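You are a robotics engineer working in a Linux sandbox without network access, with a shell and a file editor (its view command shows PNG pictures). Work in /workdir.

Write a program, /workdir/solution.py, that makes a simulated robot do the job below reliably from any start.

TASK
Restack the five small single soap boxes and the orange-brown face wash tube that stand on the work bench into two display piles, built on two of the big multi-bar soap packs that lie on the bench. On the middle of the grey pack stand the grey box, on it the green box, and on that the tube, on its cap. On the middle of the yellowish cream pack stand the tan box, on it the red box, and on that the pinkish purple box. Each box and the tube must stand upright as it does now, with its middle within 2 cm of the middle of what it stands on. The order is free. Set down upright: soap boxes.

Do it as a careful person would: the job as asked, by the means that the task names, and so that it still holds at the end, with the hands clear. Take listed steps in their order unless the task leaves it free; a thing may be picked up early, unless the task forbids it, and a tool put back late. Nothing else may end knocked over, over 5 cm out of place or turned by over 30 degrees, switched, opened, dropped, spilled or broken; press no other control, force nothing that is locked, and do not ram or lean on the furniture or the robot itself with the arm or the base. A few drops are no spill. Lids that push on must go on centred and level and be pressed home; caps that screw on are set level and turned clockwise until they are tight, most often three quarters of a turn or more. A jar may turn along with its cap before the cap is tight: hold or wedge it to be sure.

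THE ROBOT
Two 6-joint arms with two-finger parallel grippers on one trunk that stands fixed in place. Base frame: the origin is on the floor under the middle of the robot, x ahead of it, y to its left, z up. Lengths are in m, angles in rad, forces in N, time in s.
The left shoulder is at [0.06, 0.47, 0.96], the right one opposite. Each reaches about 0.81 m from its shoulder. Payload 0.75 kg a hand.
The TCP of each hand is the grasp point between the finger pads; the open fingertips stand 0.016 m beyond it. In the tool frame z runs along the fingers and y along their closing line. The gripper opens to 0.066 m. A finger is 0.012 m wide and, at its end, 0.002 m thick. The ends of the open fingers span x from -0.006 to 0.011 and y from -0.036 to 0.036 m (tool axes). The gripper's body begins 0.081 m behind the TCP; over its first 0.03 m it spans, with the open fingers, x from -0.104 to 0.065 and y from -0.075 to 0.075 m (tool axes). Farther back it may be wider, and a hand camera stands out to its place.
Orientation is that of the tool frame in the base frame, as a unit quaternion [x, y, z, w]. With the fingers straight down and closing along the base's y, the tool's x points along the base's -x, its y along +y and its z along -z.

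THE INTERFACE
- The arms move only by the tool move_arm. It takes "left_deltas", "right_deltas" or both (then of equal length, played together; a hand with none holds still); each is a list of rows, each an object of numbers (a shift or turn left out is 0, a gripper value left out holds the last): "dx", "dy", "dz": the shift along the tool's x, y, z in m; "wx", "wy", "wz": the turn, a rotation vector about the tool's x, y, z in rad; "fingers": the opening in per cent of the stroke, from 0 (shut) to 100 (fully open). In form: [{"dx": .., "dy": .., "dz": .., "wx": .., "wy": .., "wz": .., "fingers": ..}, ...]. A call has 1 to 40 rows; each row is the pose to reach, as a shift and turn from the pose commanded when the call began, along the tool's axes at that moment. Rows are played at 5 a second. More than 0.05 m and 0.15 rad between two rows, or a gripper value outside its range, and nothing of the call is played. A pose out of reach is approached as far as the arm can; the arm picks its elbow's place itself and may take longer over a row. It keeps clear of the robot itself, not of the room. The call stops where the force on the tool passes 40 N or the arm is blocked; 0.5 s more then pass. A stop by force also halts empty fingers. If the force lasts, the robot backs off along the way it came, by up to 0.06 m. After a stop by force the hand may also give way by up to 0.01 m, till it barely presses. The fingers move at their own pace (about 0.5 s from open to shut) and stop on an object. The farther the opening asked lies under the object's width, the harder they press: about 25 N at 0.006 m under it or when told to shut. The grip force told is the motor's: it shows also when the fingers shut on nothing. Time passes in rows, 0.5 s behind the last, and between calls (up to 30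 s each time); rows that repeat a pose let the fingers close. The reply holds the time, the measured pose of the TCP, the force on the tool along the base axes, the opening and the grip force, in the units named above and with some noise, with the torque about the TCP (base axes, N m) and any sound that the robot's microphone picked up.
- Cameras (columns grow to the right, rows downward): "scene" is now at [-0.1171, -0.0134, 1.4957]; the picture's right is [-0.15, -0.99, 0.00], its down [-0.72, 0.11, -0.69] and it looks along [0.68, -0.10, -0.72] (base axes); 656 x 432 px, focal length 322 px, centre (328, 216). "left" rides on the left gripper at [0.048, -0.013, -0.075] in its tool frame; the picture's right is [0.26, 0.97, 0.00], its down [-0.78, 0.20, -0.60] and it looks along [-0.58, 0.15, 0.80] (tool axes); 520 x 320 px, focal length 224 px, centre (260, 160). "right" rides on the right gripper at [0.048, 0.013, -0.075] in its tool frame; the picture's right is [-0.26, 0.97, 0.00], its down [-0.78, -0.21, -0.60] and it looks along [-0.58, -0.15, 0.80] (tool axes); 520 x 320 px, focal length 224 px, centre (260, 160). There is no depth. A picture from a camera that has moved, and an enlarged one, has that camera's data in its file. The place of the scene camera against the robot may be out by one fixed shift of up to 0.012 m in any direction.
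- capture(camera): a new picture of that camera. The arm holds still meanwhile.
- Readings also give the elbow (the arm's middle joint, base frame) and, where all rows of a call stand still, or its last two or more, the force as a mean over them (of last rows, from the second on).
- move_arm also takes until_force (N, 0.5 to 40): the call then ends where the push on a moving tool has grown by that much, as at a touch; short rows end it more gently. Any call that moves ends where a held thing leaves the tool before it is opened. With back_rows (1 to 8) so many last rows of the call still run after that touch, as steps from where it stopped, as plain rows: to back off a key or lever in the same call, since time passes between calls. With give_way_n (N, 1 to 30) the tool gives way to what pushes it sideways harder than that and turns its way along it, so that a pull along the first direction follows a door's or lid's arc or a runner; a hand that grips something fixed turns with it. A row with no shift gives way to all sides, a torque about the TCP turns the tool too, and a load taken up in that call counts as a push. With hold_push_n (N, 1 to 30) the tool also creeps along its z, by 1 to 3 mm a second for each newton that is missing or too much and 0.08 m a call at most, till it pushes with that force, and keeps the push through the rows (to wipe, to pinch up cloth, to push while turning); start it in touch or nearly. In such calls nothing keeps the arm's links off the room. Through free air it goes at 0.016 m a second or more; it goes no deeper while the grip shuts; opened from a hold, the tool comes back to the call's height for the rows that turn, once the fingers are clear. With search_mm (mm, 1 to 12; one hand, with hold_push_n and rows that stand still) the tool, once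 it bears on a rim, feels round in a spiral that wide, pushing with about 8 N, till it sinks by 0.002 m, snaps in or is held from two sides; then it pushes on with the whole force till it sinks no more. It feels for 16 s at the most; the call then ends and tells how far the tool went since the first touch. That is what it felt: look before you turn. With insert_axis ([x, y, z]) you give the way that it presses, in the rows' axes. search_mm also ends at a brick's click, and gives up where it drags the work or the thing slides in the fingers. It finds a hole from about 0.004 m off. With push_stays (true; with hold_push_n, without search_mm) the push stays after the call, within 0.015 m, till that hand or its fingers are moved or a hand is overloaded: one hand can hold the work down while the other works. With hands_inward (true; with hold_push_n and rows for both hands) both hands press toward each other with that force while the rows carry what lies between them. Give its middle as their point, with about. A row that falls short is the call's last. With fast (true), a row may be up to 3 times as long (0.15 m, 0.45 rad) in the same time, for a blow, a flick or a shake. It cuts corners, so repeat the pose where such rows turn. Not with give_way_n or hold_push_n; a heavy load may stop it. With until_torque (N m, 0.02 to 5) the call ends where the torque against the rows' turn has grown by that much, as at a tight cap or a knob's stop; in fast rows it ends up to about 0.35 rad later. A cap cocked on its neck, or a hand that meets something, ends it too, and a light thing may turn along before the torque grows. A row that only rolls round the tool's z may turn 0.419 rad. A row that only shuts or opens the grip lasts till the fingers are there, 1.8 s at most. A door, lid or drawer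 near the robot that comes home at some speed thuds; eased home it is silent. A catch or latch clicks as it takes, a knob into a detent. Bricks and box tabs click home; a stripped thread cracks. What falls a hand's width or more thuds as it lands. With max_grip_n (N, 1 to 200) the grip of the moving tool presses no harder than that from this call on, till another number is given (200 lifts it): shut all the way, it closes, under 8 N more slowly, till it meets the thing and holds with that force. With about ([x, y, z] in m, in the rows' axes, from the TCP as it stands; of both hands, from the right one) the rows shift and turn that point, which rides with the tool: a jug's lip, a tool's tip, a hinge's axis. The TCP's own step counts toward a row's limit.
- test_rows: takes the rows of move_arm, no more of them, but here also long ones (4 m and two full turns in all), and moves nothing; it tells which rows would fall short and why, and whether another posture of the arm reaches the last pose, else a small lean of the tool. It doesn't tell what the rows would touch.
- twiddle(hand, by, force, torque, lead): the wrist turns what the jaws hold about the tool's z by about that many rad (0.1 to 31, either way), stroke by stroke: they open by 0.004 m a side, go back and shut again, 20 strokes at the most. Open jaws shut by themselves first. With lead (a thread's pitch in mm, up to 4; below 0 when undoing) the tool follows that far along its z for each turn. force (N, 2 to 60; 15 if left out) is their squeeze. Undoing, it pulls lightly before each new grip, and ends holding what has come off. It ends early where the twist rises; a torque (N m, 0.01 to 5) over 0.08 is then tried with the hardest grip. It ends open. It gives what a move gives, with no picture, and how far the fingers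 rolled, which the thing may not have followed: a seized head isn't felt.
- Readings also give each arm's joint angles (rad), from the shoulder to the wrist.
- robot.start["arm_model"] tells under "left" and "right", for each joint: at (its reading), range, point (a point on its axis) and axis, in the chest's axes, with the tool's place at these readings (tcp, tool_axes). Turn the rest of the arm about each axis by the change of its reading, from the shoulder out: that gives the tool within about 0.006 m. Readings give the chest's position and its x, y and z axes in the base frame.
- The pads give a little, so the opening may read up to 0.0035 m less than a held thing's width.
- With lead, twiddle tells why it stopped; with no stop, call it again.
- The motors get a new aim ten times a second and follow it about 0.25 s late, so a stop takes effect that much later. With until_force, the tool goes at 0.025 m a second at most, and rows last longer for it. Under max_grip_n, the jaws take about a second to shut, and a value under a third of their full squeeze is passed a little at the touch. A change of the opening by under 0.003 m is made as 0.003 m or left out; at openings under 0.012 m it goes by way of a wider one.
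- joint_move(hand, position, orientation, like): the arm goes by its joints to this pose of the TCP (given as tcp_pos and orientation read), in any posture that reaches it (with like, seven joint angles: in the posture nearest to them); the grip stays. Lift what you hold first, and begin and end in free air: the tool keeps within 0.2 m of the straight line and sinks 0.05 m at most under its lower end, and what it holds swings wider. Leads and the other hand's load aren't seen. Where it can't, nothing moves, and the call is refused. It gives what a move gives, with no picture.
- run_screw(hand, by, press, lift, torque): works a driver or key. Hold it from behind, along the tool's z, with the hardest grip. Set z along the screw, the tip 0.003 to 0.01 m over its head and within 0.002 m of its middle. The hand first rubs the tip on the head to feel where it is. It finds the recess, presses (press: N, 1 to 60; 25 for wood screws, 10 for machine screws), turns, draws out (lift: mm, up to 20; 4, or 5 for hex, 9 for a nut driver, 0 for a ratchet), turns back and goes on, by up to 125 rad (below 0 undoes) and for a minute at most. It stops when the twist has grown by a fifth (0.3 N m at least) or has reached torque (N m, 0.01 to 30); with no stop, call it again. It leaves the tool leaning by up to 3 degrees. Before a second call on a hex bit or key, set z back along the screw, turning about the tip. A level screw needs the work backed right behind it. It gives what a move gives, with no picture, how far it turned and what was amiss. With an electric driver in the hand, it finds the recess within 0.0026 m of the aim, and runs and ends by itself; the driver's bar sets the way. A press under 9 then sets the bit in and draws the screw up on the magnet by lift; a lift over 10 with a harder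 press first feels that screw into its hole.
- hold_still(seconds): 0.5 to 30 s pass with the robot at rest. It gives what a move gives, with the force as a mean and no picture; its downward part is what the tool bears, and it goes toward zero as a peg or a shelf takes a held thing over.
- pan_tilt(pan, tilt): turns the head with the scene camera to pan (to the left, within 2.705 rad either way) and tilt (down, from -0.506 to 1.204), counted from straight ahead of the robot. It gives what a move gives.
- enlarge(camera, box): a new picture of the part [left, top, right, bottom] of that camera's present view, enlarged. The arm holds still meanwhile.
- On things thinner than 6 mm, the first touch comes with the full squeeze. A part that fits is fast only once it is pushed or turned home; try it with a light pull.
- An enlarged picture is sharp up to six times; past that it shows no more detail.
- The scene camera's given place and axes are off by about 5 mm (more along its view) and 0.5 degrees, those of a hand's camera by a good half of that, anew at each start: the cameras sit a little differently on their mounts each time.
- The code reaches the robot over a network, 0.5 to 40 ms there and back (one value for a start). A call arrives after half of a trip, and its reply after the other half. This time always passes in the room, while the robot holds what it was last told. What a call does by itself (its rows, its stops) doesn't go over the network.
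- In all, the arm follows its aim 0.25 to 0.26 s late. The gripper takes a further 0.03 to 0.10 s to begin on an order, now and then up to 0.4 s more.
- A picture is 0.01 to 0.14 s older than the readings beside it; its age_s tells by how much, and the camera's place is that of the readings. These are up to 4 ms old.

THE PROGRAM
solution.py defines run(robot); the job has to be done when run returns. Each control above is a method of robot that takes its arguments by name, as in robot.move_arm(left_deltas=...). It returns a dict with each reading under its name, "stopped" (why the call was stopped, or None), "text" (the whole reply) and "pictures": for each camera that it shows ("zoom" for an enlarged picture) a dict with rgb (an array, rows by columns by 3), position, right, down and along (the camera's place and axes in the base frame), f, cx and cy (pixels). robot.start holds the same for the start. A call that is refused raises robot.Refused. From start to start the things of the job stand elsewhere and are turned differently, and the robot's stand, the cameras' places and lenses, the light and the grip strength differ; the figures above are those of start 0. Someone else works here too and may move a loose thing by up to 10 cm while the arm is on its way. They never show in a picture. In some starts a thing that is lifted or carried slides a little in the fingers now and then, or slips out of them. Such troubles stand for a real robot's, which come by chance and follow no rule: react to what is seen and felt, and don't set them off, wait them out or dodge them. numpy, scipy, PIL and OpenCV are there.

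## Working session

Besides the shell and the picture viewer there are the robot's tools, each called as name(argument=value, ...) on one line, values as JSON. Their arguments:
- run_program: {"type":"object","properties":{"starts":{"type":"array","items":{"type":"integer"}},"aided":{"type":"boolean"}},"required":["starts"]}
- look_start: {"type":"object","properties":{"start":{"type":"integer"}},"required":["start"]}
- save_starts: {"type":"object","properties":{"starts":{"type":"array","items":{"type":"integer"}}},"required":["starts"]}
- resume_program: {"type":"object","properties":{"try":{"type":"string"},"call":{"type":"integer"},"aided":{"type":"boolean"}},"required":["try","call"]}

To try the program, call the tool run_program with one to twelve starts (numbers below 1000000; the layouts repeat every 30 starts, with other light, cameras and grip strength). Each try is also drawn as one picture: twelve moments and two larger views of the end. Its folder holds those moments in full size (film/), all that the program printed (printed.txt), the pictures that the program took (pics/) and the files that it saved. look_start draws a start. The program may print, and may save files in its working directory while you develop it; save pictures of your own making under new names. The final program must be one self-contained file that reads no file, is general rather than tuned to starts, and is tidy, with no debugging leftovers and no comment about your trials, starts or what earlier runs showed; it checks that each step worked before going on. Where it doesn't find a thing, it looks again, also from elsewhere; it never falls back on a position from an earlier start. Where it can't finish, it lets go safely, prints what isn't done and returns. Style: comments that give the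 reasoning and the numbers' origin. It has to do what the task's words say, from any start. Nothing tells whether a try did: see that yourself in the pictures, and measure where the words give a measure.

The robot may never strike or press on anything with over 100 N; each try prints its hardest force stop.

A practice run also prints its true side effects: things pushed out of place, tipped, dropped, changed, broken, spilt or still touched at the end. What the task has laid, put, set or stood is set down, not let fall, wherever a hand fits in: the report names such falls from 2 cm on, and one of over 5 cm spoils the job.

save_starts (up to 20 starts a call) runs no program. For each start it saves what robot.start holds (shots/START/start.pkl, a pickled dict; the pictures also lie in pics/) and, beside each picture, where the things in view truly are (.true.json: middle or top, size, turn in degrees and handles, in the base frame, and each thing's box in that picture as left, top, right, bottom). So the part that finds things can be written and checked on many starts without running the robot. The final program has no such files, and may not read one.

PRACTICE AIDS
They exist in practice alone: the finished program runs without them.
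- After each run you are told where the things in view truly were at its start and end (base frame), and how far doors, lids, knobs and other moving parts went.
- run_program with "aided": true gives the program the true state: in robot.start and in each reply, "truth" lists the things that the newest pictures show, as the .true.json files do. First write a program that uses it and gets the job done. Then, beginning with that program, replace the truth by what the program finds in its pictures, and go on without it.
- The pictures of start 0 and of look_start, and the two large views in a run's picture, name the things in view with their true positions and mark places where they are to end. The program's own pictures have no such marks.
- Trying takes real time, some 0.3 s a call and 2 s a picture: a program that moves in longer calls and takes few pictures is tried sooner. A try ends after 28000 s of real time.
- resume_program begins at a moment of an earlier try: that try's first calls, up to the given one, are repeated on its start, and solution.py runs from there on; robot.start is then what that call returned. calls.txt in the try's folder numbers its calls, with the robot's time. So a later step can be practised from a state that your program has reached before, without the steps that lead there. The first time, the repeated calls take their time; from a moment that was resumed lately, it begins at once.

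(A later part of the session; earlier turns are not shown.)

```bash
cd /workdir && ls && cat build.sh && wc -l src/*.py && ls runs | tail -30
```

```text
a.txt
b.txt
build.sh
cam.pkl
cam2.pkl
collect1.py
debug.py
ed.py
exp2.py
exp3.py
faces0.pkl
faces1.pkl
kin.py
lib.py
mont.py
mv.py
pics
replay.py
res0.pkl
res1.pkl
rs.py
runs
shots
solution.py
src
src_012
src_014
start0
t1.py
t10.py
t11.py
t11b.py
t12.py
t13.py
t14.py
t15.py
t16.py
t17.py
t18.py
t19.py
t2.py
t20.py
t21.py
t22.py
t23.py
t24.py
t25.py
t26.py
t27.py
t28.py
t29.py
t3.py
t30.py
t30b.py
t31.py
t32.py
t33.py
t34.py
t35.py
t36.py
t37.py
t38.py
t39.py
t4.py
t40.py
t41.py
t5.py
t6.py
t7.py
t8.py
t9.py
tr.py
tt.sh
tubes.pkl
vis0.py
#!/bin/bash
# build.sh final | build.sh FLAGS
cd /workdir
python - "$1" <<'P'
import sys,glob
parts=[open(f).read().strip('\n') for f in sorted(glob.glob('src/[0-9]*.py'))]
s='\n\n\n'.join(parts)+'\n'
if sys.argv[1]!='final': s+=open('debug.py').read()+'_FLAGS = %r\n'%sys.argv[1]
compile(s,'solution.py','exec');open('solution.py','w').write(s);print(len(s.splitlines()),'lines')
P
   157 src/10_geometry.py
   112 src/20_pictures.py
   454 src/30_things.py
   249 src/35_scene.py
    48 src/40_arm.py
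   181 src/42_motion.py
   175 src/50_planning.py
   269 src/60_handling.py
   265 src/70_job.py
  1910 total
010_start8
010_start9
011_start10
011_start11
011_start14
011_start17
011_start2
011_start3
012_start10
012_start11
012_start17
012_start2
012_start22
012_start3
013_start31
013_start35
013_start36
013_start39
014_start31
014_start35
014_start36
014_start39
015_start36
015_start39
015_start42
015_start44
016_start36
016_start39
016_start42
016_start44
```

```bash
cd /workdir && cat src/10_geometry.py src/20_pictures.py src/30_things.py
```

```text
from collections import Counter, namedtuple
from contextlib import suppress

import cv2
import numpy as np
from scipy.ndimage import distance_transform_edt, map_coordinates
from scipy.optimize import least_squares
from scipy.spatial.transform import Rotation


class Trouble(Exception):
    """A step did not work out; the job takes a fresh look and plans again."""


class Awkward(Trouble):
    """A load sits in the fingers so that it can't be set down where it should."""


# ---------------------------------------------------------------- geometry

UP = np.array([0.0, 0.0, 1.0])
BENCH_Z = 0.85                          # height of the bench top
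BENCH_X, BENCH_Y = (0.20, 0.76), (-0.70, 0.70)   # where the arms can reach it


def turn(vector):
    """Rotation matrix (or a stack of them) of a rotation vector."""
    return Rotation.from_rotvec(vector).as_matrix()


def turn_vector(matrix):
    return Rotation.from_matrix(matrix).as_rotvec()


def frame(position, axes=np.eye(3)):
    pose = np.eye(4)
    pose[:3, :3], pose[:3, 3] = axes, position
    return pose


def apply(pose, points):
    """Points carried by a pose, or by each pose of a stack."""
    return points @ np.swapaxes(pose[..., :3, :3], -1, -2) + pose[..., None, :3, 3]


def nudge(pose, step, about=None):
    """The pose shifted by step[:3] and turned by step[3:], both in base axes."""
    step = np.asarray(step, float)
    about = pose[:3, 3] if about is None else about
    spin = turn(step[..., 3:])
    out = np.broadcast_to(pose, step.shape[:-1] + (4, 4)).copy()
    out[..., :3, :3] = spin @ pose[:3, :3]
    out[..., :3, 3] = about + spin @ (pose[:3, 3] - about) + step[..., :3]
    return out


def shifted(pose, shift):
    return frame(pose[:3, 3] + shift, pose[:3, :3])


def difference(start, end, about=None):
    """The step that nudges start onto end."""
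    about = start[:3, 3] if about is None else about
    spin = end[:3, :3] @ start[:3, :3].T
    return np.r_[end[:3, 3] - about - spin @ (start[:3, 3] - about), turn_vector(spin)]


def levelled(pose):
    """The pose turned about its middle the shortest way until its z points up."""
    axis = np.cross(pose[:3, 2], UP)
    return nudge(pose, np.r_[0, 0, 0, unit(axis) * tilt(pose)])


def tilt(pose):
    return np.arccos(np.clip(pose[2, 2], -1, 1))


def unit(vectors):
    return vectors / np.maximum(np.linalg.norm(vectors, axis=-1, keepdims=True), 1e-12)


def grid(*axes):
    return np.stack(np.meshgrid(*axes, indexing="ij"), -1).reshape(-1, len(axes))


def span(reach, step):
    """Values from -reach to reach, a step apart."""
    count = int(round(reach / step))
    return np.arange(-count, count + 1) * step


class Shape:
    """A solid lofted through level rings of corners, with its middle at the origin.
    The ring numbered seam shows as an edge although the surface is smooth there."""

    def __init__(self, rings, seam=None):
        rings = np.asarray(rings, float)
        levels, n = rings.shape[:2]
        self.corners = rings.reshape(-1, 3)
        self.half = np.abs(self.corners).max(0)
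        faces = [[i * n + j, i * n + (j + 1) % n, (i + 1) * n + (j + 1) % n, (i + 1) * n + j]
                 for i in range(levels - 1) for j in range(n)]
        faces += [list(range(n))[::-1], list(range((levels - 1) * n, levels * n))]
        self.faces = [self.corners[face] for face in faces]
        self.middles = np.array([face.mean(0) for face in self.faces])
        self.normals = unit(np.array([np.cross(face, np.roll(face, -1, 0)).sum(0)
                                      for face in self.faces]))
        beside = {}
        for index, face in enumerate(faces):
            for a, b in zip(face, np.roll(face, -1)):
                beside.setdefault((min(a, b), max(a, b)), []).append(index)
        self.ends, self.beside = np.array(list(beside)), np.array(list(beside.values()))
        self.sharp = (np.prod(self.normals[self.beside], axis=1).sum(1) < 0.5) | (self.ends // n == seam).all(1)

    def edges(self, pose, eye, step):
        """Points along the edges seen from eye, their directions, and which are outline."""
        eye = (eye - pose[:3, 3]) @ pose[:3, :3]
        first, second = (((eye - self.middles) * self.normals).sum(1) > 0)[self.beside].T
        seen = np.flatnonzero((first != second) | (first & second & self.sharp))
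        a, b = np.moveaxis(self.corners[self.ends[seen]], 1, 0)
        counts = np.maximum(1, np.round(np.linalg.norm(b - a, axis=1) / step)).astype(int)
        edge = np.repeat(np.arange(len(seen)), counts)
        share = np.concatenate([(np.arange(count) + 0.5) / count for count in counts])
        return a[edge] + share[:, None] * (b - a)[edge], unit(b - a)[edge], (first != second)[seen][edge]

    def surface(self, step):
        """Points about a step apart on the four-sided faces, and their normals."""
        points, normals = [], []
        for face, normal in zip(self.faces, self.normals):
            if len(face) == 4:
                counts = [max(1, int(round(np.linalg.norm(face[k] - face[0]) / step))) for k in (1, 3)]
                s, t = grid(*[(np.arange(c) + 0.5) / c for c in counts]).T[..., None]
                points.append((1 - t) * ((1 - s) * face[0] + s * face[1])
                              + t * ((1 - s) * face[3] + s * face[2]))
                normals.append(np.tile(normal, (len(s), 1)))
        return np.concatenate(points), np.concatenate(normals)


def cuboid(*size):
    corners = [(1, 1), (-1, 1), (-1, -1), (1, -1)]
    return Shape(np.array([[(x, y, z) for x, y in corners] for z in (-1, 1)]) * size / 2)


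# The tube's elliptic sections as fitted to its outline: height over the foot of the cap,
# half the width along the crimp (its x) and half the thickness across it (its y).
CAP = 0.018         # the cap's height
TUBE_SECTIONS = np.array([(0.0, 0.0212, 0.0212), (CAP, 0.0218, 0.0218), (0.05, 0.0237, 0.0207),
                          (0.08, 0.0258, 0.017), (0.11, 0.028, 0.0115), (0.14, 0.0302, 0.0062),
                          (0.17, 0.0322, 0.001)])


def tube_shape():
    angles = np.arange(24) * np.pi / 12
    return Shape([np.c_[a * np.cos(angles), b * np.sin(angles), np.full(24, z - 0.085)]
                  for z, a, b in TUBE_SECTIONS], seam=1)


# ---------------------------------------------------------------- pictures

def blur(image, sigma):
    return cv2.GaussianBlur(image, (0, 0), max(sigma, 0.3))


def sample(image, pixels):
    """The image's values at an array of (column, row) places."""
    flat = pixels.reshape(-1, 2).astype(np.float32)
    count = len(flat)
    flat = np.resize(flat, (count // 1024 + 1, 1024, 2))    # remap takes no very long rows
    values = cv2.remap(image, flat, None, cv2.INTER_LINEAR, borderMode=cv2.BORDER_REPLICATE)
    return values.reshape((-1,) + image.shape[2:])[:count].reshape(pixels.shape[:-1] + image.shape[2:])


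def square(side):
    return np.ones((max(1, int(side)),) * 2, np.uint8)


# Logarithms of red, green and blue to lightness, redness and yellowness.
OPPONENT = np.array([[1 / 3, 1, 0.5], [1 / 3, -1, 0.5], [1 / 3, 0, -1]], np.float32)


class View:
    """A picture and its camera. Colours are logarithms counted from the bench top's,
    which takes out the light and the camera's brightness and colour cast."""

    def __init__(self, picture, correction=np.eye(4), white=None, balls=()):
        axes = np.array([picture["right"], picture["down"], picture["along"]]).T
        self.pose = correction @ frame(picture["position"], Rotation.from_matrix(axes).as_matrix())
        self.focal = picture["f"]
        self.centre = np.array([picture["cx"], picture["cy"]]) - 0.5
        self.size = np.array(picture["rgb"].shape[1::-1])
        colour = np.log(picture["rgb"].astype(np.float32) + 12) @ OPPONENT   # 12 tames dark grain
        self.white = self.bench_colour(colour) if white is None else white
        self.colour = colour - self.white
        self.balls = balls      # middles and radii of the robot's thick parts
        self.cache = {}

    @property
    def eye(self):
        return self.pose[:3, 3]

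    def project(self, points):
        local = (points - self.eye) @ self.pose[:3, :3]
        return local[..., :2] / np.maximum(local[..., 2:], 1e-3) * self.focal + self.centre

    def scale(self, point):
        """Pixels to a metre at that point."""
        return self.focal / max((point - self.eye) @ self.pose[:3, 2], 0.03)

    def holds(self, pixels):
        return ((pixels > 2) & (pixels < self.size - 3)).all(-1)

    def bench_colour(self, colour):
        """Most of the bench is bare, and lighter than what stands on it or hides it."""
        pixels = self.project(grid(np.arange(0.3, 0.7, 0.01), np.arange(-0.6, 0.6, 0.01), [BENCH_Z]))
        pixels = pixels[self.holds(pixels)]
        values = sample(colour, pixels) if len(pixels) > 50 else colour.reshape(-1, 3)
        return np.median(values[values[:, 0] >= np.median(values[:, 0])], axis=0)

    def blurred(self, sigma):
        key = round(np.log2(max(sigma, 0.5)) * 4)
        if key not in self.cache:
            self.cache[key] = blur(self.colour, 2 ** (key / 4))
        return self.cache[key]

    def clear(self):
        """1 where the picture does not show the robot, which is black in broad patches,
        though grey on its thick parts where the light falls on them."""
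        if "clear" not in self.cache:
            light, red, yellow = np.moveaxis(self.blurred(1.5), -1, 0)
            black = ((light < -1.0) & (np.hypot(red, yellow) < 0.13)).astype(np.uint8)
            black = cv2.morphologyEx(black, cv2.MORPH_OPEN, square(7))
            for middle, radius in self.balls:
                column, row = np.clip(self.project(middle), -1e4, 1e4).astype(int)
                cv2.circle(black, (column, row), int(radius * self.scale(middle)), 1, -1)
            self.cache["clear"] = 1 - cv2.dilate(black, square(9)).astype(np.float32)
        return self.cache["clear"]

    def detail(self, sigma):
        """Lightness at the scale of sigma pixels, less shading, in units of its local contrast."""
        key = ("detail", round(np.log2(max(sigma, 0.7)) * 4))
        if key not in self.cache:
            sigma, clear = 2 ** (key[1] / 4), self.clear()

            def mean(image, width):
                return blur(image * clear, width) / (blur(clear, width) + 1e-3)

            band = mean(self.colour[..., 0], sigma) - mean(self.colour[..., 0], 3 * sigma)
            self.cache[key] = clear * band / np.sqrt(mean(band ** 2, 4 * sigma) + 0.015 ** 2)
        return self.cache[key]

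    def features(self, scale):
        """Colour and busyness of print, both over about 3 mm at scale pixels to a metre."""
        if "features" not in self.cache:
            band = (self.blurred(0.0008 * scale) - self.blurred(0.0025 * scale))[..., 0]
            self.cache["features"] = np.dstack([self.blurred(0.003 * scale),
                                                np.sqrt(blur(band ** 2, 0.003 * scale))])
        return self.cache["features"]

    def bare(self, scale):
        """1 where the picture shows bare bench: pale, grey and unprinted."""
        light, red, yellow, busy = np.moveaxis(self.features(scale), -1, 0)
        return ((light > -0.35) & (np.hypot(red, yellow) < 0.05) & (busy < 0.035)).astype(np.uint8)


def contrast(step):
    """Size of a colour step; hue counts more, as shadows leave it alone."""
    return np.sqrt(step[..., 0] ** 2 + 3 * (step[..., 1:] ** 2).sum(-1))


# ---------------------------------------------------------------- things, and how they are seen

PRINT_SCALES = (0.002, 0.0009)          # the patterns repeat every 10 mm, letters are 1 mm strokes
UNSEEN = 0.25                           # a hidden edge scores as much as a line drawn at random
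REFUTED, CONFIRMED, CERTAIN = 0.3, 0.47, 0.75    # degrees of evidence


class Thing:
    """One of the job's things: its form, its colours, where it is and the print seen on it."""

    def __init__(self, name, size, shape, *colours):
        self.name, self.size, self.shape, self.colours = name, np.array(size), shape, np.array(colours)
        self.is_box, self.is_pack, self.is_tube = (name.endswith(kind) for kind in ("box", "pack", "tube"))
        # Its axes as it stands upright, and in the ways it may be laid: a box on either end or
        # flat, the tube on either side, where it slopes 5 degrees onto its crimp.
        quarters = [(0, 1, 0), (1, 0, 0)] * self.is_box + [(1.06, 0, 0)] * self.is_tube
        self.rests = [[np.eye(3)]] + [list(turn(np.outer([1, -1], axis) * np.pi / 2)) for axis in quarters]
        # How it may be found. The tube rolls onto a corner of its crimp, or has one end on something.
        self.lies = [rests[0] for rests in self.rests]
        if self.is_tube:
            self.lies[1:] = [turn([slope, 0, 0]) @ turn(roll * UP)
                             for slope, roll in ((1.66, 0.23), (1.66, -0.23), (1.38, 0), (1.15, 0), (1.9, 0))]
        self.pose = self.last = None
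        self.alarms = 0         # how often it seemed gone, and was not
        self.way_up_known = True
        self.spots, self.spot_normals = shape.surface(0.011)
        self.skin, self.skin_normals = shape.surface(0.0016)
        self.print = np.zeros((len(self.skin), len(PRINT_SCALES)), np.float32)
        self.sharpness = np.zeros(len(self.skin))       # 0 where the print is not yet known

    @property
    def position(self):
        return self.pose[:3, 3]

    def lose(self):
        """It is no longer known where it is, only where it was last."""
        if self.pose is not None:
            self.pose, self.last, self.alarms = None, self.pose, 0


def job_things():
    """Sizes in m. Colours (lightness, redness, yellowness against the bench top) are the
    medians of a face that looks up, of one that looks sideways and of the tube's cap. The drawn
    outlines are a little smaller than the things: boxes have eased edges, packs lie in clear film."""
    box = (0.09, 0.037, 0.064), cuboid(0.0895, 0.0364, 0.0634)
    things = [
        Thing("red box", *box, (-0.26, 0.29, 0.25), (-0.79, 0.37, 0.29)),
        Thing("purple box", *box, (-0.16, 0.17, -0.04), (-0.65, 0.23, -0.02)),
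        Thing("tan box", *box, (-0.17, 0.12, 0.23), (-0.59, 0.10, 0.25)),
        Thing("green box", *box, (-0.06, -0.03, 0.17), (-0.51, -0.01, 0.19)),
        Thing("tube", (0.064, 0.044, 0.17), tube_shape(),
              (-0.45, 0.36, 0.42), (-0.82, 0.39, 0.45), (-1.3, 0.18, 0.17)),
        Thing("cream pack", (0.081, 0.138, 0.056), cuboid(0.078, 0.134, 0.055),
              (-0.19, 0.02, 0.10), (-0.48, 0.04, 0.17)),
        Thing("grey pack", (0.072, 0.132, 0.059), cuboid(0.069, 0.128, 0.058),
              (-0.20, 0.0, -0.02), (-0.50, 0.0, 0.0)),
        Thing("grey box", *box, (-0.03, -0.03, -0.02), (-0.68, -0.01, -0.01)),
    ]
    return {thing.name: thing for thing in things}


def distances(view, others):
    """A picture of how far off the nearest of the others is; 9 m where there is none."""
< truncated lines 333-453 >
...e[:3, 3])
    free = cv2.erode(unhidden(view, pose, others), square(2 * int(0.002 * scale) + 1))
    cosine = facing(view, pose, thing.skin, thing.skin_normals)
    sharpness = np.where(cosine > 0.25, cosine * scale, 0) * view.holds(pixels) * (sample(free, pixels) > 0.99)
    better = sharpness > 1.6 * thing.sharpness
    if better.any():
        for level, size in enumerate(PRINT_SCALES):
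            thing.print[better, level] = sample(view.detail(size * scale), pixels[better])
        thing.sharpness[better] = sharpness[better]


def misfit(view, thing, pose, others, reach):
    """A function that tells how badly a pose within reach of this one explains the picture:
    the gaps from the thing's edges to the picture's, and the differences of the print."""
    scale, free = view.scale(pose[:3, 3]), unhidden(view, pose, others)
    points, pixels, along, across, _ = edge_points(view, thing, pose, 0.003)
    seen = view.holds(pixels) & (sample(free, pixels) > 0.99)
    points, pixels, along, across = points[seen], pixels[seen], along[seen], across[seen]
    radius = max(2, int(round(reach * scale)))
    offsets = np.arange(-radius - 2, radius + 3)
    lines = pixels[:, None] + offsets[:, None] * across[:, None]
    profile = np.mean([sample(view.blurred(0.7), lines + k * scale * along[:, None])
                       for k in span(0.0012, 0.0006)], axis=0)
    strength, offsets = contrast(profile[:, 2:] - profile[:, :-2]), offsets[1:-1]
    best = (strength * np.exp(-0.5 * (offsets / radius) ** 2))[:, 1:-1].argmax(1) + 1
    before, peak, after = (strength[np.arange(len(best)), best + k] for k in (-1, 0, 1))
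    fraction = np.clip(0.5 * (before - after) / np.minimum(before - 2 * peak + after, -1e-6), -1, 1)
    found = pixels + (offsets[best] + fraction)[:, None] * across
    weight = peak / (peak + 0.1) / (0.4 + 0.3 * radius)

    level = 0 if reach > 0.002 else 1
    known = known_print(view, thing, pose, 2)
    pixels = view.project(apply(pose, thing.skin[known]))
    known = known[view.holds(pixels) & (sample(free, pixels) > 0.99)]
    image = view.detail(PRINT_SCALES[level] * scale) if len(known) else view.clear()
    skin, learnt = thing.skin[known], thing.print[known, level]

    def residuals(trial):
        gaps = ((view.project(apply(trial, points)) - found) * across).sum(1) * weight
        prints = smooth_sample(image, view.project(apply(trial, skin))) - learnt
        return np.r_[0.5 * gaps / np.sqrt(1 + np.abs(gaps)), 0.3 * prints]   # far gaps count little
    return residuals


def smooth_sample(image, pixels):
    """As sample, but free of its 1/32 pixel steps, so that it can be differentiated."""
    return map_coordinates(image, pixels[:, ::-1].T, order=1, mode="nearest")


def fit(sights, poses_of, spread, start=None, reaches=(0.003, 0.0015, 0.001)):
    """The parameters that best explain the sights, a list of (view, thing, others).
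    poses_of gives a pose for each sight; spread is how far from zero a parameter may be expected."""
    values = np.zeros(len(spread)) if start is None else start
    for reach in reaches:
        terms = [misfit(view, thing, pose, others, reach)
                 for (view, thing, others), pose in zip(sights, poses_of(values))]

        def residuals(change):
            trial = values + change
            return np.concatenate([term(pose) for term, pose in zip(terms, poses_of(trial))] + [trial / spread])

        values = values + least_squares(residuals, np.zeros(len(spread)), x_scale=spread, max_nfev=8, ftol=1e-3).x
    return values


def doubt(shift, angle):
    return np.r_[[shift] * 3, [angle] * 3]


def peaks(scores, places, count, apart):
    """Indices of the best scores whose places lie apart from each other."""
    chosen, scores = [], scores.astype(float)
    while len(chosen) < count and np.isfinite(scores.max()):
        chosen.append(scores.argmax())
        scores[np.linalg.norm(places - places[chosen[-1]], axis=1) < apart] = -np.inf
    return chosen


def slide(values):
    """The step of a thing that moves by x, y and yaw on a level face."""
    values = np.asarray(values, float)
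    return np.concatenate([values[..., :2], np.zeros(values.shape[:-1] + (3,)), values[..., 2:]], -1)


def rest_height(thing, axes):
    return -(thing.shape.corners @ axes[2]).min()


def on_bench(thing):
    return thing.position[2] - rest_height(thing, thing.pose[:3, :3]) < BENCH_Z + 0.012


def home_in(view, thing, pose, known, scale, stages):
    """Shift and turn the pose on its level face to the best score for outline and colours, and
    return both. Each stage gives the reach and step of the shifts, then those of the turns."""
    free, depth = unhidden(view, pose, known), distances(view, known)
    for shift, step, yaw, yaw_step in stages:
        trials = []
        for turned in nudge(pose, slide(grid([0], [0], span(yaw, yaw_step)))):
            near = nudge(turned, slide(grid(span(shift, step), span(shift, step), [0])))
            scores = outline_score(view, thing, turned, near, 0.0006 * (1 + 1000 * step), scale, free)
            trials.append((scores.max(), near[scores.argmax()]))
        scores, best = map(np.array, zip(*trials))
        scores = scores + 0.5 * colour_score(view, thing, best, scale, depth)
        pose = best[scores.argmax()]
    return scores.max(), pose


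def search(view, thing, rest, places, known):
    """Likely poses of the thing at any of the places, lying as rest has it: (score, pose), best
    first. known are the other things with their poses: it cannot be where they are."""
    places = places + rest_height(thing, rest) * UP
    for other, where in known:
        places = places[distance_to(other, where, places) > 0.012]
    if not len(places):
        return []
    scale, depth, pixels = view.scale(places.mean(0)), distances(view, known), view.project(places)
    alike = likeness_maps(view, thing, scale)[..., -1]
    alike = np.where(sample(depth, pixels) > np.linalg.norm(places - view.eye, axis=1),
                     *(sample(blur(image, 0.012 * scale), pixels) for image in (alike, alike * (depth > 8))))
    places = places[alike >= max(np.sort(alike)[-2000:][0], 0.4 * alike.max())]
    poses = nudge(frame((0, 0, 0), rest), np.c_[np.repeat(places, 12, 0), np.zeros((12 * len(places), 2)),
                                                np.tile(np.arange(12) * np.pi / 6, len(places))])
    two_ended = thing.is_tube and rest[2, 2] < 0.9      # else half a turn leaves its outline the same
    if not two_ended:
        poses = poses.reshape(-1, 12, 4, 4)[:, :6].reshape(-1, 4, 4)
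    stages = (0.02, 0.004, np.pi / (2 - two_ended), np.pi / 18), (0.006, 0.002, 0.2, 0.05), (0.002, 0.001, 0.04, 0.02)
    results = [home_in(view, thing, poses[index], known, scale, stages)
               for index in peaks(colour_score(view, thing, poses, scale, depth), poses[:, :3, 3], 5, 0.04)]
    return sorted(results, key=lambda result: -result[0])


def evidence(view, thing, pose, others):
    """How well the picture bears the pose out, and how much of the thing (m^2) it shows.
    A true pose gives the print a correlation of 0.5 to 0.9, a false one under 0.3; a crisp
    outline adds to that. The tube is mostly plain, so there the outline has the first word."""
    free, scale = unhidden(view, pose, others), view.scale(pose[:3, 3])
    pixels = edge_points(view, thing, pose, 0.005)[1]
    share = (view.holds(pixels) * sample(free, pixels)).mean()
    outline = outline_score(view, thing, pose, pose[None], 0.001, scale, free)[0]
    outline = (outline - UNSEEN * (1 - share)) / max(share, 0.3)
    (match,), (area,) = print_score(view, thing, pose, pose[None], 1, free)
    if thing.is_tube:
        return outline + 0.6 * (match - 0.55) * area / (area + 1e-3), share ** 3 * thing.size[0] * thing.size[2]
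    return match + max(0.0, outline - 0.55), area


def track(view, thing, guess, reach, others, spread, about=None):
    """The thing's pose, sought up to reach to either side of the guess as the camera sees it.
    spread is the doubt in the guess (shifts, and turns about that point), for what the
    picture leaves open."""
    about = guess[:3, 3] if about is None else about
    distance = np.linalg.norm(guess[:3, 3] - view.eye)
    ray = (guess[:3, 3] - view.eye) / distance
    side = unit(np.cross(ray, view.pose[:3, 1]))
    swings = np.array([side, np.cross(ray, side)]) / distance
    scale, free = view.scale(guess[:3, 3]), unhidden(view, guess, others)

    def around(pose, shift, step, width, level=0):
        turns = grid(span(shift, step), span(shift, step)) @ swings
        poses = nudge(pose, np.c_[0 * turns, turns], view.eye)
        match, area = print_score(view, thing, pose, poses, level, free)
        return poses, outline_score(view, thing, pose, poses, width, scale, free) + match * area / (area + 1e-3)

    poses, scores = around(guess, reach, 0.0025, 0.003)
    scores += 0.5 * colour_score(view, thing, poses, scale, distances(view, others))
    scores -= 0.1 * ((poses[:, :3, 3] - guess[:3, 3]) ** 2).sum(1) / reach ** 2
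    depths = [0] if distance > 0.5 or reach < 0.01 else span(0.012, 0.012)   # from afar depth hardly shows
    found = []
    for index in peaks(scores, poses[:, :3, 3], 3, 0.008):
        trials = []
        for depth, roll in grid(depths, span(0.06, 0.06)):
            near, values = around(nudge(poses[index], np.r_[depth * ray, roll * ray]), 0.003, 0.0015, 0.002)
            trials.append((values.max(), near[values.argmax()]))
        start = difference(guess, max(trials, key=lambda trial: trial[0])[1], about)
        step = fit([(view, thing, others)], lambda step: [nudge(guess, step, about)], spread, start)
        pose = nudge(guess, step, about)
        found.append((around(pose, 0, 1, 0.001, 1)[1][0], pose))
        belief, area = evidence(view, thing, pose, others)
        if belief > CERTAIN and area > 2e-3:
            break
    return max(found, key=lambda result: result[0])[1]


def settle_on_level(view, thing, pose, others):
    """The pose refined by shifts and turns on the level face that the thing is on.
    A tube that lies there may also slope and roll."""
    loose = 0.1 if thing.is_tube and tilt(pose) > 0.5 else 1e-4

    def poses_of(step):
        moved = nudge(pose, slide(step[:3])) @ frame((0, 0, 0), turn([step[3], 0, step[4]]))
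        rise = rest_height(thing, moved[:3, :3]) - rest_height(thing, pose[:3, :3])
        return [shifted(moved, rise * UP)]

    return poses_of(fit([(view, thing, others)], poses_of, np.array([0.01, 0.01, 0.1, loose, loose])))[0]


def way_up(view, box, others):
    """Above 0.1 if the box's z points to its top, below -0.1 if to its bottom; 0 if that can't be
    seen. Top and bottom look alike, but each large face has a white label or bar code that
    covers the band 15 mm below its middle, and not the band 15 mm above."""
    side = unit(view.eye - box.position) @ box.pose[:3, 1]
    bands = [grid(span(0.019, 0.0005), [np.sign(side) * box.shape.half[1]], sign * (0.0154 + span(0.0012, 0.0006)))
             for sign in (-1, 1)]
    pixels = view.project(apply(box.pose, np.array(bands)))
    if abs(side) < 0.2 or (view.holds(pixels) * sample(unhidden(view, box.pose, others), pixels)).mean() < 0.9:
        return 0.0
    light, red, yellow = np.moveaxis(sample(view.blurred(0.0004 * view.scale(box.position)), pixels), -1, 0)
    white = light - 2 * np.hypot(red, yellow)
    below, above = np.percentile(white, 90, axis=1) + 0.5 * white.mean(1)   # the bars darken the mean
    return below - above


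def recognise(view, thing, pose, others):
    """The score and the exact pose of a thing that a wider picture suggests at pose. Its outline
    fits several ways round; the print that fits best adds to the score, while faces that were
    never seen count neither for nor against."""
    scale, free = view.scale(pose[:3, 3]), unhidden(view, pose, others)
    pose = home_in(view, thing, pose, others, scale, [(0.008, 0.002, 0.12, 0.04)])[1]
    halves = [(0, 0, 0), (0, 0, np.pi)] + [(np.pi, 0, 0), (0, np.pi, 0)] * thing.is_box
    results = []
    for half in halves if thing.sharpness.any() else halves[:1]:
        way = settle_on_level(view, thing, pose @ frame((0, 0, 0), turn(half)), others)
        (match,), (area,) = print_score(view, thing, way, way[None], 1, free)
        score = home_in(view, thing, way, others, scale, [(0, 0.0007, 0, 1)])[0]
        results.append((score + (match - 0.3) * area / (area + 3e-3), way))
    return max(results, key=lambda result: result[0])


def track_in_hand(view, thing, hand, held, others):
    """The pose of a thing that was at held in the hand, and may have slid and turned since."""
    scale, free = view.scale(hand[:3, 3]), unhidden(view, hand @ held, others)
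    # The pads centre the thing and square it up, except that the tube may spin on its narrow
    # sides. Only from close by can a camera tell better than the pads.
    axis = np.abs(held[1, :3]).argmax()
    spin = 0.5 * (thing.is_tube and axis == 0)
    square_up = np.cross(held[:3, axis], [0, np.sign(held[1, axis]), 0]) * (spin == 0)
    held = nudge(held, np.r_[0, -held[1, 3], 0, square_up])
    sway = 0.003 if np.linalg.norm(view.eye - hand[:3, 3]) < 0.2 else 0.0002

    def spun(pose, angle):
        return pose @ frame((0, 0, 0), turn(angle * UP))

    def scan(pose, shifts, swings, spins, width):
        trials = []
        for swing, angle in grid(swings, spins):
            turned = nudge(spun(pose, angle), np.r_[0, 0, 0, swing * hand[:3, 1]], hand[:3, 3])
            near = nudge(turned, np.c_[shifts, 0 * shifts])
            scores = (outline_score(view, thing, turned, near, width, scale, free)
                      + print_score(view, thing, turned, near, 0, free)[0])
            trials.append((scores.max(), near[scores.argmax()]))
        return max(trials, key=lambda trial: trial[0])[1]

    def refine(pose):
        shifts = grid(span(0.004, 0.002), span(sway, 0.0015), span(0.004, 0.002)) @ hand[:3, :3].T
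        local = np.linalg.inv(hand) @ scan(pose, shifts, span(0.05, 0.025), span(spin, 0.125), 0.0015)

        def poses_of(step):
            return [hand @ spun(nudge(local, step[:6]), step[6])]

        pose, = poses_of(fit([(view, thing, others)], poses_of,
                             np.array([0.003, sway, 0.003, 0.003, 0.05, 0.003, 0.001 + spin / 5])))
        return evidence(view, thing, pose, others)[0], pose

    found = [refine(hand @ held)]
    if found[0][0] < CERTAIN:
        # It slides downward, at most until it leaves the fingertips, or up where it is set on something.
        aside = unit(np.cross(hand[:3, 1], UP))
        shifts = grid(span(0.015, 0.0025), np.arange(-0.02, 0.056, 0.0025)) @ [aside, np.cross(hand[:3, 1], aside)]
        found.append(refine(scan(hand @ held, shifts, span(0.7, 0.07), span(0.7 * spin, 0.35), 0.0025)))
    return max(found, key=lambda result: result[0])[1]
```

```bash
cd /workdir && sed -n 58,190p src/30_things.py; cat src/35_scene.py
```

```text
    ]
    return {thing.name: thing for thing in things}


def distances(view, others):
    """A picture of how far off the nearest of the others is; 9 m where there is none."""
    image = np.full(view.size[::-1], 9, np.float32)
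    for other, where in sorted(others, key=lambda pair: -np.linalg.norm(pair[1][:3, 3] - view.eye)):
        if ((apply(where, other.shape.corners) - view.eye) @ view.pose[:3, 2]).min() > 0.01:
            cv2.fillConvexPoly(image, silhouette(view, other, where), np.linalg.norm(where[:3, 3] - view.eye))
    return image


def unhidden(view, pose, others):
    """A picture that is 1 where neither the robot nor a nearer thing is in the way."""
    return view.clear() * (distances(view, others) > np.linalg.norm(pose[:3, 3] - view.eye) - 1e-5)


def distance_to(thing, pose, points):
    """Signed distance from the points to the thing; the tube counts as a stack of rounded slabs."""
    local = (points - pose[:3, 3]) @ pose[:3, :3]
    half, rounding = thing.size / 2, np.zeros(1)
    if thing.is_tube:
        a, b = (np.interp(local[..., 2] + half[2], TUBE_SECTIONS[:, 0], TUBE_SECTIONS[:, k]) for k in (1, 2))
        half, rounding = np.stack([a - b, 0 * b, b * 0 + half[2] - b], -1), b
    beyond = np.abs(local) - half
    return np.linalg.norm(np.maximum(beyond, 0), axis=-1) + np.minimum(beyond.max(-1), 0) - rounding


def silhouette(view, thing, pose):
    return cv2.convexHull(np.clip(view.project(apply(pose, thing.shape.corners)), -1e4, 1e4).astype(np.int32))


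def facing(view, pose, points, normals):
    """Cosine between the faces' normals and the way to the camera."""
    return (unit(view.eye - apply(pose, points)) * (normals @ np.swapaxes(pose[..., :3, :3], -1, -2))).sum(-1)


def likeness(features, colour):
    """0 to 1: how well features agree with a colour. The bare bench is as pale as
    some of the things, but those are printed all over."""
    vivid = np.hypot(*colour[1:])
    off = ((features[..., 0] - colour[0]) / 0.25) ** 2
    # Light thrown back by the bench washes vivid colours out more or less, but leaves their hue.
    along, tolerance = unit(colour[1:]), 0.028 + 0.17 * vivid
    change = features[..., 1:3] - colour[1:]
    off += (change @ along / (tolerance + 0.25 * vivid ** 2)) ** 2 + (change @ [along[1], -along[0]] / tolerance) ** 2
    return np.exp(-off / 2) * np.clip((features[..., 3] - 0.015) / 0.025 + (vivid > 0.3), 0, 1)


def likeness_maps(view, thing, scale):
    """Pictures of the likeness to each of the thing's colours, and last to any of them."""
    if thing.name not in view.cache:
        maps = [likeness(view.features(scale), colour) for colour in thing.colours]
        maps = np.dstack(maps + [np.max(maps, axis=0)]).astype(np.float32)
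        view.cache[thing.name] = np.where(view.clear()[..., None] > 0, maps, np.float32(0.3))
    return view.cache[thing.name]


def colour_score(view, thing, poses, scale, depth):
    """For each pose, the share of the thing's faces that shows its colours. depth is the picture
    of the other things' distances: their colours are no sign of a thing behind them."""
    maps, scores = likeness_maps(view, thing, scale), []
    for some in np.array_split(poses, len(poses) // 500 + 1):
        pixels = view.project(apply(some, thing.spots))
        weight = np.maximum(facing(view, some, thing.spots, thing.spot_normals), 0)
        sideways = some[:, 2, :3] @ thing.spot_normals.T < 0.7
        colour = np.where(thing.is_tube & (thing.spots[:, 2] < CAP - thing.size[2] / 2), 2, sideways)
        value = np.take_along_axis(sample(maps, pixels), colour[..., None], -1)[..., 0]
        seen = view.holds(pixels) & (sample(depth, pixels) > np.linalg.norm(some[:, None, :3, 3] - view.eye, axis=2))
        scores.append((np.where(seen, value, 0.2) * weight).sum(1) / weight.sum(1))
    return np.concatenate(scores)


def edge_points(view, thing, pose, step):
    """Points on the thing's seen edges, their pixels, the ways along and (outward) across
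    the edges in the picture, and which of them are outline."""
    points, ways, outline = thing.shape.edges(pose, view.eye, step)
    pixels = view.project(apply(pose, points))
    along = unit(view.project(apply(pose, points + 1e-4 * ways)) - pixels)
    across = along[:, ::-1] * [1, -1]
    across *= np.where(((pixels - pixels.mean(0)) * across).sum(1, keepdims=True) < 0, -1, 1)
    return points, pixels, along, across, outline


def outline_score(view, thing, pose, poses, width, scale, free=None):
    """For each of the poses near pose: how much of its edges the picture shows within width,
    and how much more of the thing's colours lie just inside its outline than outside."""
    points, _, along, across, outline = edge_points(view, thing, pose, 0.005)
    near = view.scale(pose[:3, 3])
    reach = max(width * near, 0.8)
    image = view.blurred(0.6 * reach)
    pixels = view.project(apply(poses, points))
    # A true edge keeps its sign over some millimetres; the print's little steps do not.
    step = contrast(sum(sample(image, pixels + k * near * along + reach * across)
                        - sample(image, pixels + k * near * along - reach * across)
                        for k in (-0.003, 0, 0.003)) / 3)
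    seen = view.holds(pixels) * sample(view.clear() if free is None else free, pixels)
    edges = (seen * step / (step + 0.2) + (1 - seen) * UNSEEN).mean(-1)
    alike = likeness_maps(view, thing, scale)[..., -1].copy()
    rim, out = pixels[:, outline], near * across[outline]
    drop = seen[:, outline] * (sample(alike, rim - 0.005 * out) - sample(alike, rim + 0.008 * out))
    return edges + 0.5 * drop.mean(-1)


def known_print(view, thing, pose, stride=1):
    """Indices of the learnt skin points that face the camera."""
    known = np.flatnonzero(thing.sharpness > 0)[::stride]
    return known[facing(view, pose, thing.skin[known], thing.skin_normals[known]) > 0.25]


def print_score(view, thing, pose, poses, level, free=None):
    """For each of the poses near pose, the correlation of the learnt print with the
    picture and the area of print (m^2) that it rests on."""
    known = known_print(view, thing, pose, 3)
    image = view.detail(PRINT_SCALES[level] * view.scale(pose[:3, 3]))
    pixels = view.project(apply(poses, thing.skin[known]))
    seen = view.holds(pixels) * sample(view.clear() if free is None else free, pixels)
    value, learnt = sample(image, pixels), thing.print[known, level]
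    norm = np.sqrt((seen * value ** 2).sum(-1) * (seen * learnt ** 2).sum(-1))
    return (seen * value * learnt).sum(-1) / (norm + 5), seen.sum(-1) * 3 * 0.0016 ** 2


def learn_print(view, thing, pose, others):
    """Keep the print of those parts of the thing that this view shows best so far."""
    pixels = view.project(apply(pose, thing.skin))
    scale = view.scale(pose[:3, 3])
    free = cv2.erode(unhidden(view, pose, others), square(2 * int(0.002 * scale) + 1))
    cosine = facing(view, pose, thing.skin, thing.skin_normals)
    sharpness = np.where(cosine > 0.25, cosine * scale, 0) * view.holds(pixels) * (sample(free, pixels) > 0.99)
    better = sharpness > 1.6 * thing.sharpness
    if better.any():
        for level, size in enumerate(PRINT_SCALES):
# ---------------------------------------------------------------- the bench as the head sees it

HEAD_TILT = 0.8                         # centres the reachable part of the bench
CELL = 0.01
MAP_X, MAP_Y = np.arange(0.1, 1.0, CELL), np.arange(-0.95, 0.95, CELL)
CELLS = grid(MAP_X, MAP_Y, BENCH_Z + np.arange(30) * CELL).reshape(len(MAP_X), len(MAP_Y), -1, 3)
MID_BENCH = np.array([0.47, 0.0, BENCH_Z])
FOUND = 0.78    # score for outline, colours and print: true finds reach 0.8 to 1.8, look-alikes 0.5 to 0.75


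class Scene:
    """Where the job's things are, what else is on the bench, and the pictures that tell."""

    def __init__(self, robot, arms):
        self.robot, self.arms = robot, arms
        self.things = job_things()
        self.correction = np.eye(4)     # of the scene camera's given pose
        self.white = self.plain = self.on_bench = None
        self.filled = self.clutter = self.was_bare = None
        self.walls = BENCH_Y

    def placed(self, but=None):
        return [(thing, thing.pose) for thing in self.things.values()
                if thing.pose is not None and thing is not but]

    def obstacles(self, but=None):
        """As placed, but a thing that is not found may still be where it was last."""
        return self.placed(but) + [(thing, thing.last) for thing in self.missing()
                                   if thing.last is not None and thing is not but]

    def missing(self):
        return [thing for thing in self.things.values() if thing.pose is None]

    def view(self, picture):
        return View(picture, self.correction, self.white, [ball for arm in self.arms for ball in arm.bulk()])

    def aim_head(self, pan=0.0):
        self.robot.pan_tilt(pan=pan, tilt=HEAD_TILT)
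        self.robot.hold_still(seconds=0.5)
        self.plain = self.view(self.robot.capture(camera="scene")["pictures"]["scene"])

    def enlarged(self, middle, width):
        size = np.array([width, width * self.plain.size[1] / self.plain.size[0]])
        corner = np.round(np.clip(middle - size / 2, 0, self.plain.size - size))
        box = np.r_[corner, corner + np.round(size)]
        return self.robot.enlarge(camera="scene", box=[int(side) for side in box])["pictures"]["zoom"]

    def close_up(self, thing, pose, margin=0.02):
        """The thing and margin around it, enlarged by up to six times."""
        pixels = self.plain.project(apply(pose, thing.shape.corners))
        size = np.ptp(pixels, axis=0) + 2 * margin * self.plain.scale(pose[:3, 3])
        width = max(110, int(size[0]), int(size[1] * self.plain.size[0] / self.plain.size[1]))
        return self.view(self.enlarged((pixels.min(0) + pixels.max(0)) / 2, width))

    def overview(self):
        """A strip across the whole bench, joined from three enlargements."""
        row = self.plain.project(MID_BENCH + 0.02 * UP)[1]
        tiles = [self.enlarged(np.array([column, row]), 287) for column in (143.5, 325.5, 507.5)]
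        lefts = [int(round(tiles[0]["cx"] - tile["cx"])) for tile in tiles]
        height, width = tiles[0]["rgb"].shape[:2]
        strip = np.zeros((height, lefts[-1] + width, 3), np.uint8)
        for left, tile in zip(lefts, tiles):
            strip[:, left:left + width] = tile["rgb"]
        view = self.view(dict(tiles[0], rgb=strip))
        self.white = view.white
        return view

    def map_bench(self, view):
        """The bench's outline is the hull of the bare patches that reach into the work area."""
        pixels = view.project(CELLS[:, :, 0])
        bare = sample(view.bare(view.scale(MID_BENCH)), pixels) * view.holds(pixels)
        patches = cv2.morphologyEx(bare, cv2.MORPH_OPEN, square(3))
        _, labels = cv2.connectedComponents(patches, connectivity=4)
        middle = labels[np.ix_((MAP_X > 0.45) & (MAP_X < 0.7), np.abs(MAP_Y) < 0.55)]
        large = [label for label in np.unique(middle[middle > 0]) if (middle == label).sum() > 40]
        if not large:
            raise Trouble("the bench is not in sight")
        cells = np.argwhere(np.isin(labels, large))
        self.walls = MAP_Y[cells[:, 1].min()], MAP_Y[cells[:, 1].max()]
        cells = np.r_[cells, np.c_[np.full(len(cells), len(MAP_X) - 1), cells[:, 1]]]   # it goes on behind
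        hull = cv2.convexHull(cells[:, ::-1].astype(np.int32))
        self.on_bench = cv2.fillConvexPoly(np.zeros_like(bare), hull, 1)

    def map_clutter(self, view):
        """Mark the cells that other things may fill: columns up from the bench, as far as the line
        of sight keeps meeting something that is neither bare bench nor of the job. The job's
        things may hide the foot of a low one (10 cm); taller things would show beside them."""
        scale = view.scale(MID_BENCH)
        bare, ours = view.bare(scale), np.zeros(view.size[::-1], np.uint8)
        room = cv2.erode(self.on_bench, square(7)) > 0
        for thing, pose in self.placed():
            cv2.fillConvexPoly(ours, silhouette(view, thing, pose), 1)
            room &= distance_to(thing, pose, CELLS[:, :, 2]) > 0.025
        ours = cv2.dilate(ours, square(0.024 * scale))      # with their shadows
        other = cv2.morphologyEx((1 - bare) * (1 - ours), cv2.MORPH_OPEN, square(0.012 * scale))   # less scratches
        pixels = view.project(CELLS)
        met, hidden = sample(other, pixels) > 0, sample(ours, pixels) > 0
        met &= np.logical_and.accumulate(met | hidden, axis=2) & room[..., None]
        met[..., 10:] &= met[..., :1]
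        filled = np.logical_or.accumulate(met[..., ::-1], axis=2)[..., ::-1]
        # What was seen empty stays so, unless something has been put there or has gone astray.
        if self.filled is not None and not self.missing():
            come = cv2.morphologyEx((met[..., 0] & self.was_bare).astype(np.uint8), cv2.MORPH_OPEN, square(2))
            filled &= self.filled | (cv2.dilate(come, square(3)) > 0)[..., None]
        self.was_bare = sample(bare, pixels[:, :, 0]) > 0
        self.set_clutter(filled)

    def carve(self, view, scale):
        """A hand's camera looks from the side, and shows many of those cells to be empty."""
        cells = CELLS[self.filled]
        pixels = view.project(cells)
        empty = sample(cv2.erode(view.bare(scale), square(0.008 * scale)), pixels) * view.holds(pixels) > 0
        filled = self.filled.copy()
        filled[self.filled] = ~empty | (np.linalg.norm(cells - view.eye, axis=1) > 0.4)
        self.set_clutter(np.logical_and.accumulate(filled, axis=2))

    def set_clutter(self, filled):
        """Keep the distance to the nearest filled cell, for each cell of the room over the bench."""
        self.filled = filled
        empty = np.pad(~filled, ((0, 0), (0, 0), (0, 20)), constant_values=True)
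        self.clutter = (distance_transform_edt(empty) - 1) * CELL

    def look_up(self, table, points):
        """The entries of a table over MAP_X, MAP_Y (and the heights) at these points."""
        cells = np.round((points - [MAP_X[0], MAP_Y[0], BENCH_Z]) / CELL).astype(int)[..., :table.ndim]
        return table[tuple(np.moveaxis(np.clip(cells, 0, np.array(table.shape) - 1), -1, 0))]

    def bench_places(self):
        places = grid(np.arange(*BENCH_X, 0.007), np.arange(*BENCH_Y, 0.007), [BENCH_Z])
        return places[self.look_up(self.on_bench, places) > 0]

    def haunts(self, thing, view, closer):
        """Pictures, ways to rest and places in which to seek a thing: on the bench and on what
        stands near its last place, upright first and then knocked over."""
        places = self.bench_places()
        levels = [(view, places[view.holds(view.project(places))])]
        for other, where in self.placed(thing):
            near = thing.last is None or np.linalg.norm((where - thing.last)[:2, 3]) < 0.2
            if near and not (other.is_tube or thing.is_pack):
                top = where[:3, 3] + rest_height(other, -where[:3, :3]) * UP
                levels.append((closer(thing, frame(top + thing.size[2] / 2 * UP), 0.05),
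                               top + grid(span(0.05, 0.005), span(0.05, 0.005), [0])))
        return [(view, lie, places) for lie in thing.lies for view, places in levels]

    def find(self, thing, haunts, closer):
        """Seek the thing and check the likeliest places in the views that closer gives.
        Sets its pose, or None; returns the view that showed it."""
        known, found = self.placed(thing), [(FOUND, None, None)]
        for view, rest, places in haunts:
            results = search(view, thing, rest, places, known)
            for score, pose in results[:2]:
                if score > max(results[0][0] - 0.15, FOUND / 2):
                    view = closer(thing, pose)
                    found.append((*recognise(view, thing, pose, known), view))
            if max(result[0] for result in found) > 1.1:        # beyond doubt
                break
        thing.score, thing.pose, view = max(found, key=lambda result: result[0])
        return view

    def find_again(self, thing, view, closer):
        """Seek a thing that has gone astray. It may have turned over, so its print is learnt anew."""
        view = self.find(thing, self.haunts(thing, view, closer), closer)
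        if view is not None:
            thing.sharpness[:] = 0
            thing.way_up_known &= not (thing.is_box and on_bench(thing))
            self.study(view, thing)

    def study(self, view, thing):
        """Learn from a view of the thing which way up it is, if that is in doubt, and its print."""
        others = self.placed(thing)
        if not thing.way_up_known:
            lead = way_up(view, thing, others)
            thing.way_up_known = abs(lead) > 0.06
            if lead < -0.06 or (not thing.way_up_known and tilt(thing.pose) > 3):
                thing.pose = thing.pose @ frame((0, 0, 0), turn([0, np.pi, 0]))
                thing.sharpness[:] = 0
        learn_print(view, thing, thing.pose, others)

    def calibrate(self, views):
        """The camera's height and level are given some 10 mm and 0.5 degrees off, which would
        skew the piles. The boxes' known size and upright stand show both errors."""
        things = [thing for thing, _ in self.placed() if thing.is_box]
        eye = self.plain.eye

        def moved(values):      # the bench as seen from the given pose of the camera
            return nudge(np.eye(4), np.r_[0, 0, values[:3], 0], eye)

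        def stands(values):
            return [nudge(thing.pose, slide(step)) for thing, step in zip(things, values[3:].reshape(-1, 3))]

        values = fit([(views[thing.name], thing, self.placed(thing)) for thing in things],
                     lambda values: [moved(values) @ pose for pose in stands(values)],
                     np.r_[0.008, 0.004, 0.004, np.tile([0.03, 0.03, 0.1], len(things))],
                     reaches=(0.002, 0.0012, 0.001, 0.001))
        change = np.linalg.inv(moved(values))
        self.correction = change @ self.correction
        for view in [self.plain, *views.values()]:
            view.pose = change @ view.pose
        for thing, pose in self.placed():
            middle = apply(change, thing.position[None])[0]
            ray = middle - self.plain.eye
            thing.pose = frame(middle + ray * (pose[2, 3] - middle[2]) / ray[2], pose[:3, :3])
        return change

    def first_survey(self):
        """Find everything standing upright, true the camera, and learn the things' print."""
        overview = self.overview()
        self.map_bench(overview)
        haunts = [(overview, np.eye(3), self.bench_places())]
        views = {name: self.find(thing, haunts, self.close_up) for name, thing in self.things.items()}
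        views = {name: view for name, view in views.items() if self.things[name].pose is not None}
        overview.pose = self.calibrate(views) @ overview.pose
        for name, view in views.items():
            thing = self.things[name]
            thing.pose = settle_on_level(view, thing, thing.pose, self.placed(thing))
            learn_print(view, thing, thing.pose, self.placed(thing))
        self.map_bench(overview)
        self.map_clutter(overview)

    def still_there(self, thing):
        """The evidence of a close-up that the thing is where it was; its pose is refined then.
        A thing that is hidden gets the benefit of the doubt."""
        view, others = self.close_up(thing, thing.pose), self.placed(thing)
        pose = settle_on_level(view, thing, thing.pose, others)
        belief, area = evidence(view, thing, pose, others)
        if belief > CONFIRMED and area > 1.5e-3:
            thing.pose = pose
            self.study(view, thing)
        return belief if area > 6e-4 else CONFIRMED

    def check_near(self, point, reach, but=None):
        """Make sure that nothing that stood within reach of the point has been moved meanwhile.
        After two false alarms over a thing, it is the arm's shadow rather than the thing."""
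        for thing, pose in self.placed(but):
            near = np.linalg.norm((pose[:3, 3] - point)[:2]) < reach
            if near and thing.alarms < 2 and self.still_there(thing) < REFUTED:
                thing.alarms += 1
                raise Trouble(f"the {thing.name} is no longer where it was")

    def refresh(self, but=None):
        """Check on every thing, and seek anew those that are not where they were, from below up."""
        for thing, _ in self.placed(but):
            if self.still_there(thing) < CONFIRMED:
                thing.lose()
        overview = self.overview()
        for thing in sorted(self.missing(), key=lambda thing: 0 if thing.last is None else thing.last[2, 3]):
            self.find_again(thing, overview, self.close_up)
        if but is None:     # else an arm is over the bench
            self.map_clutter(overview)
```

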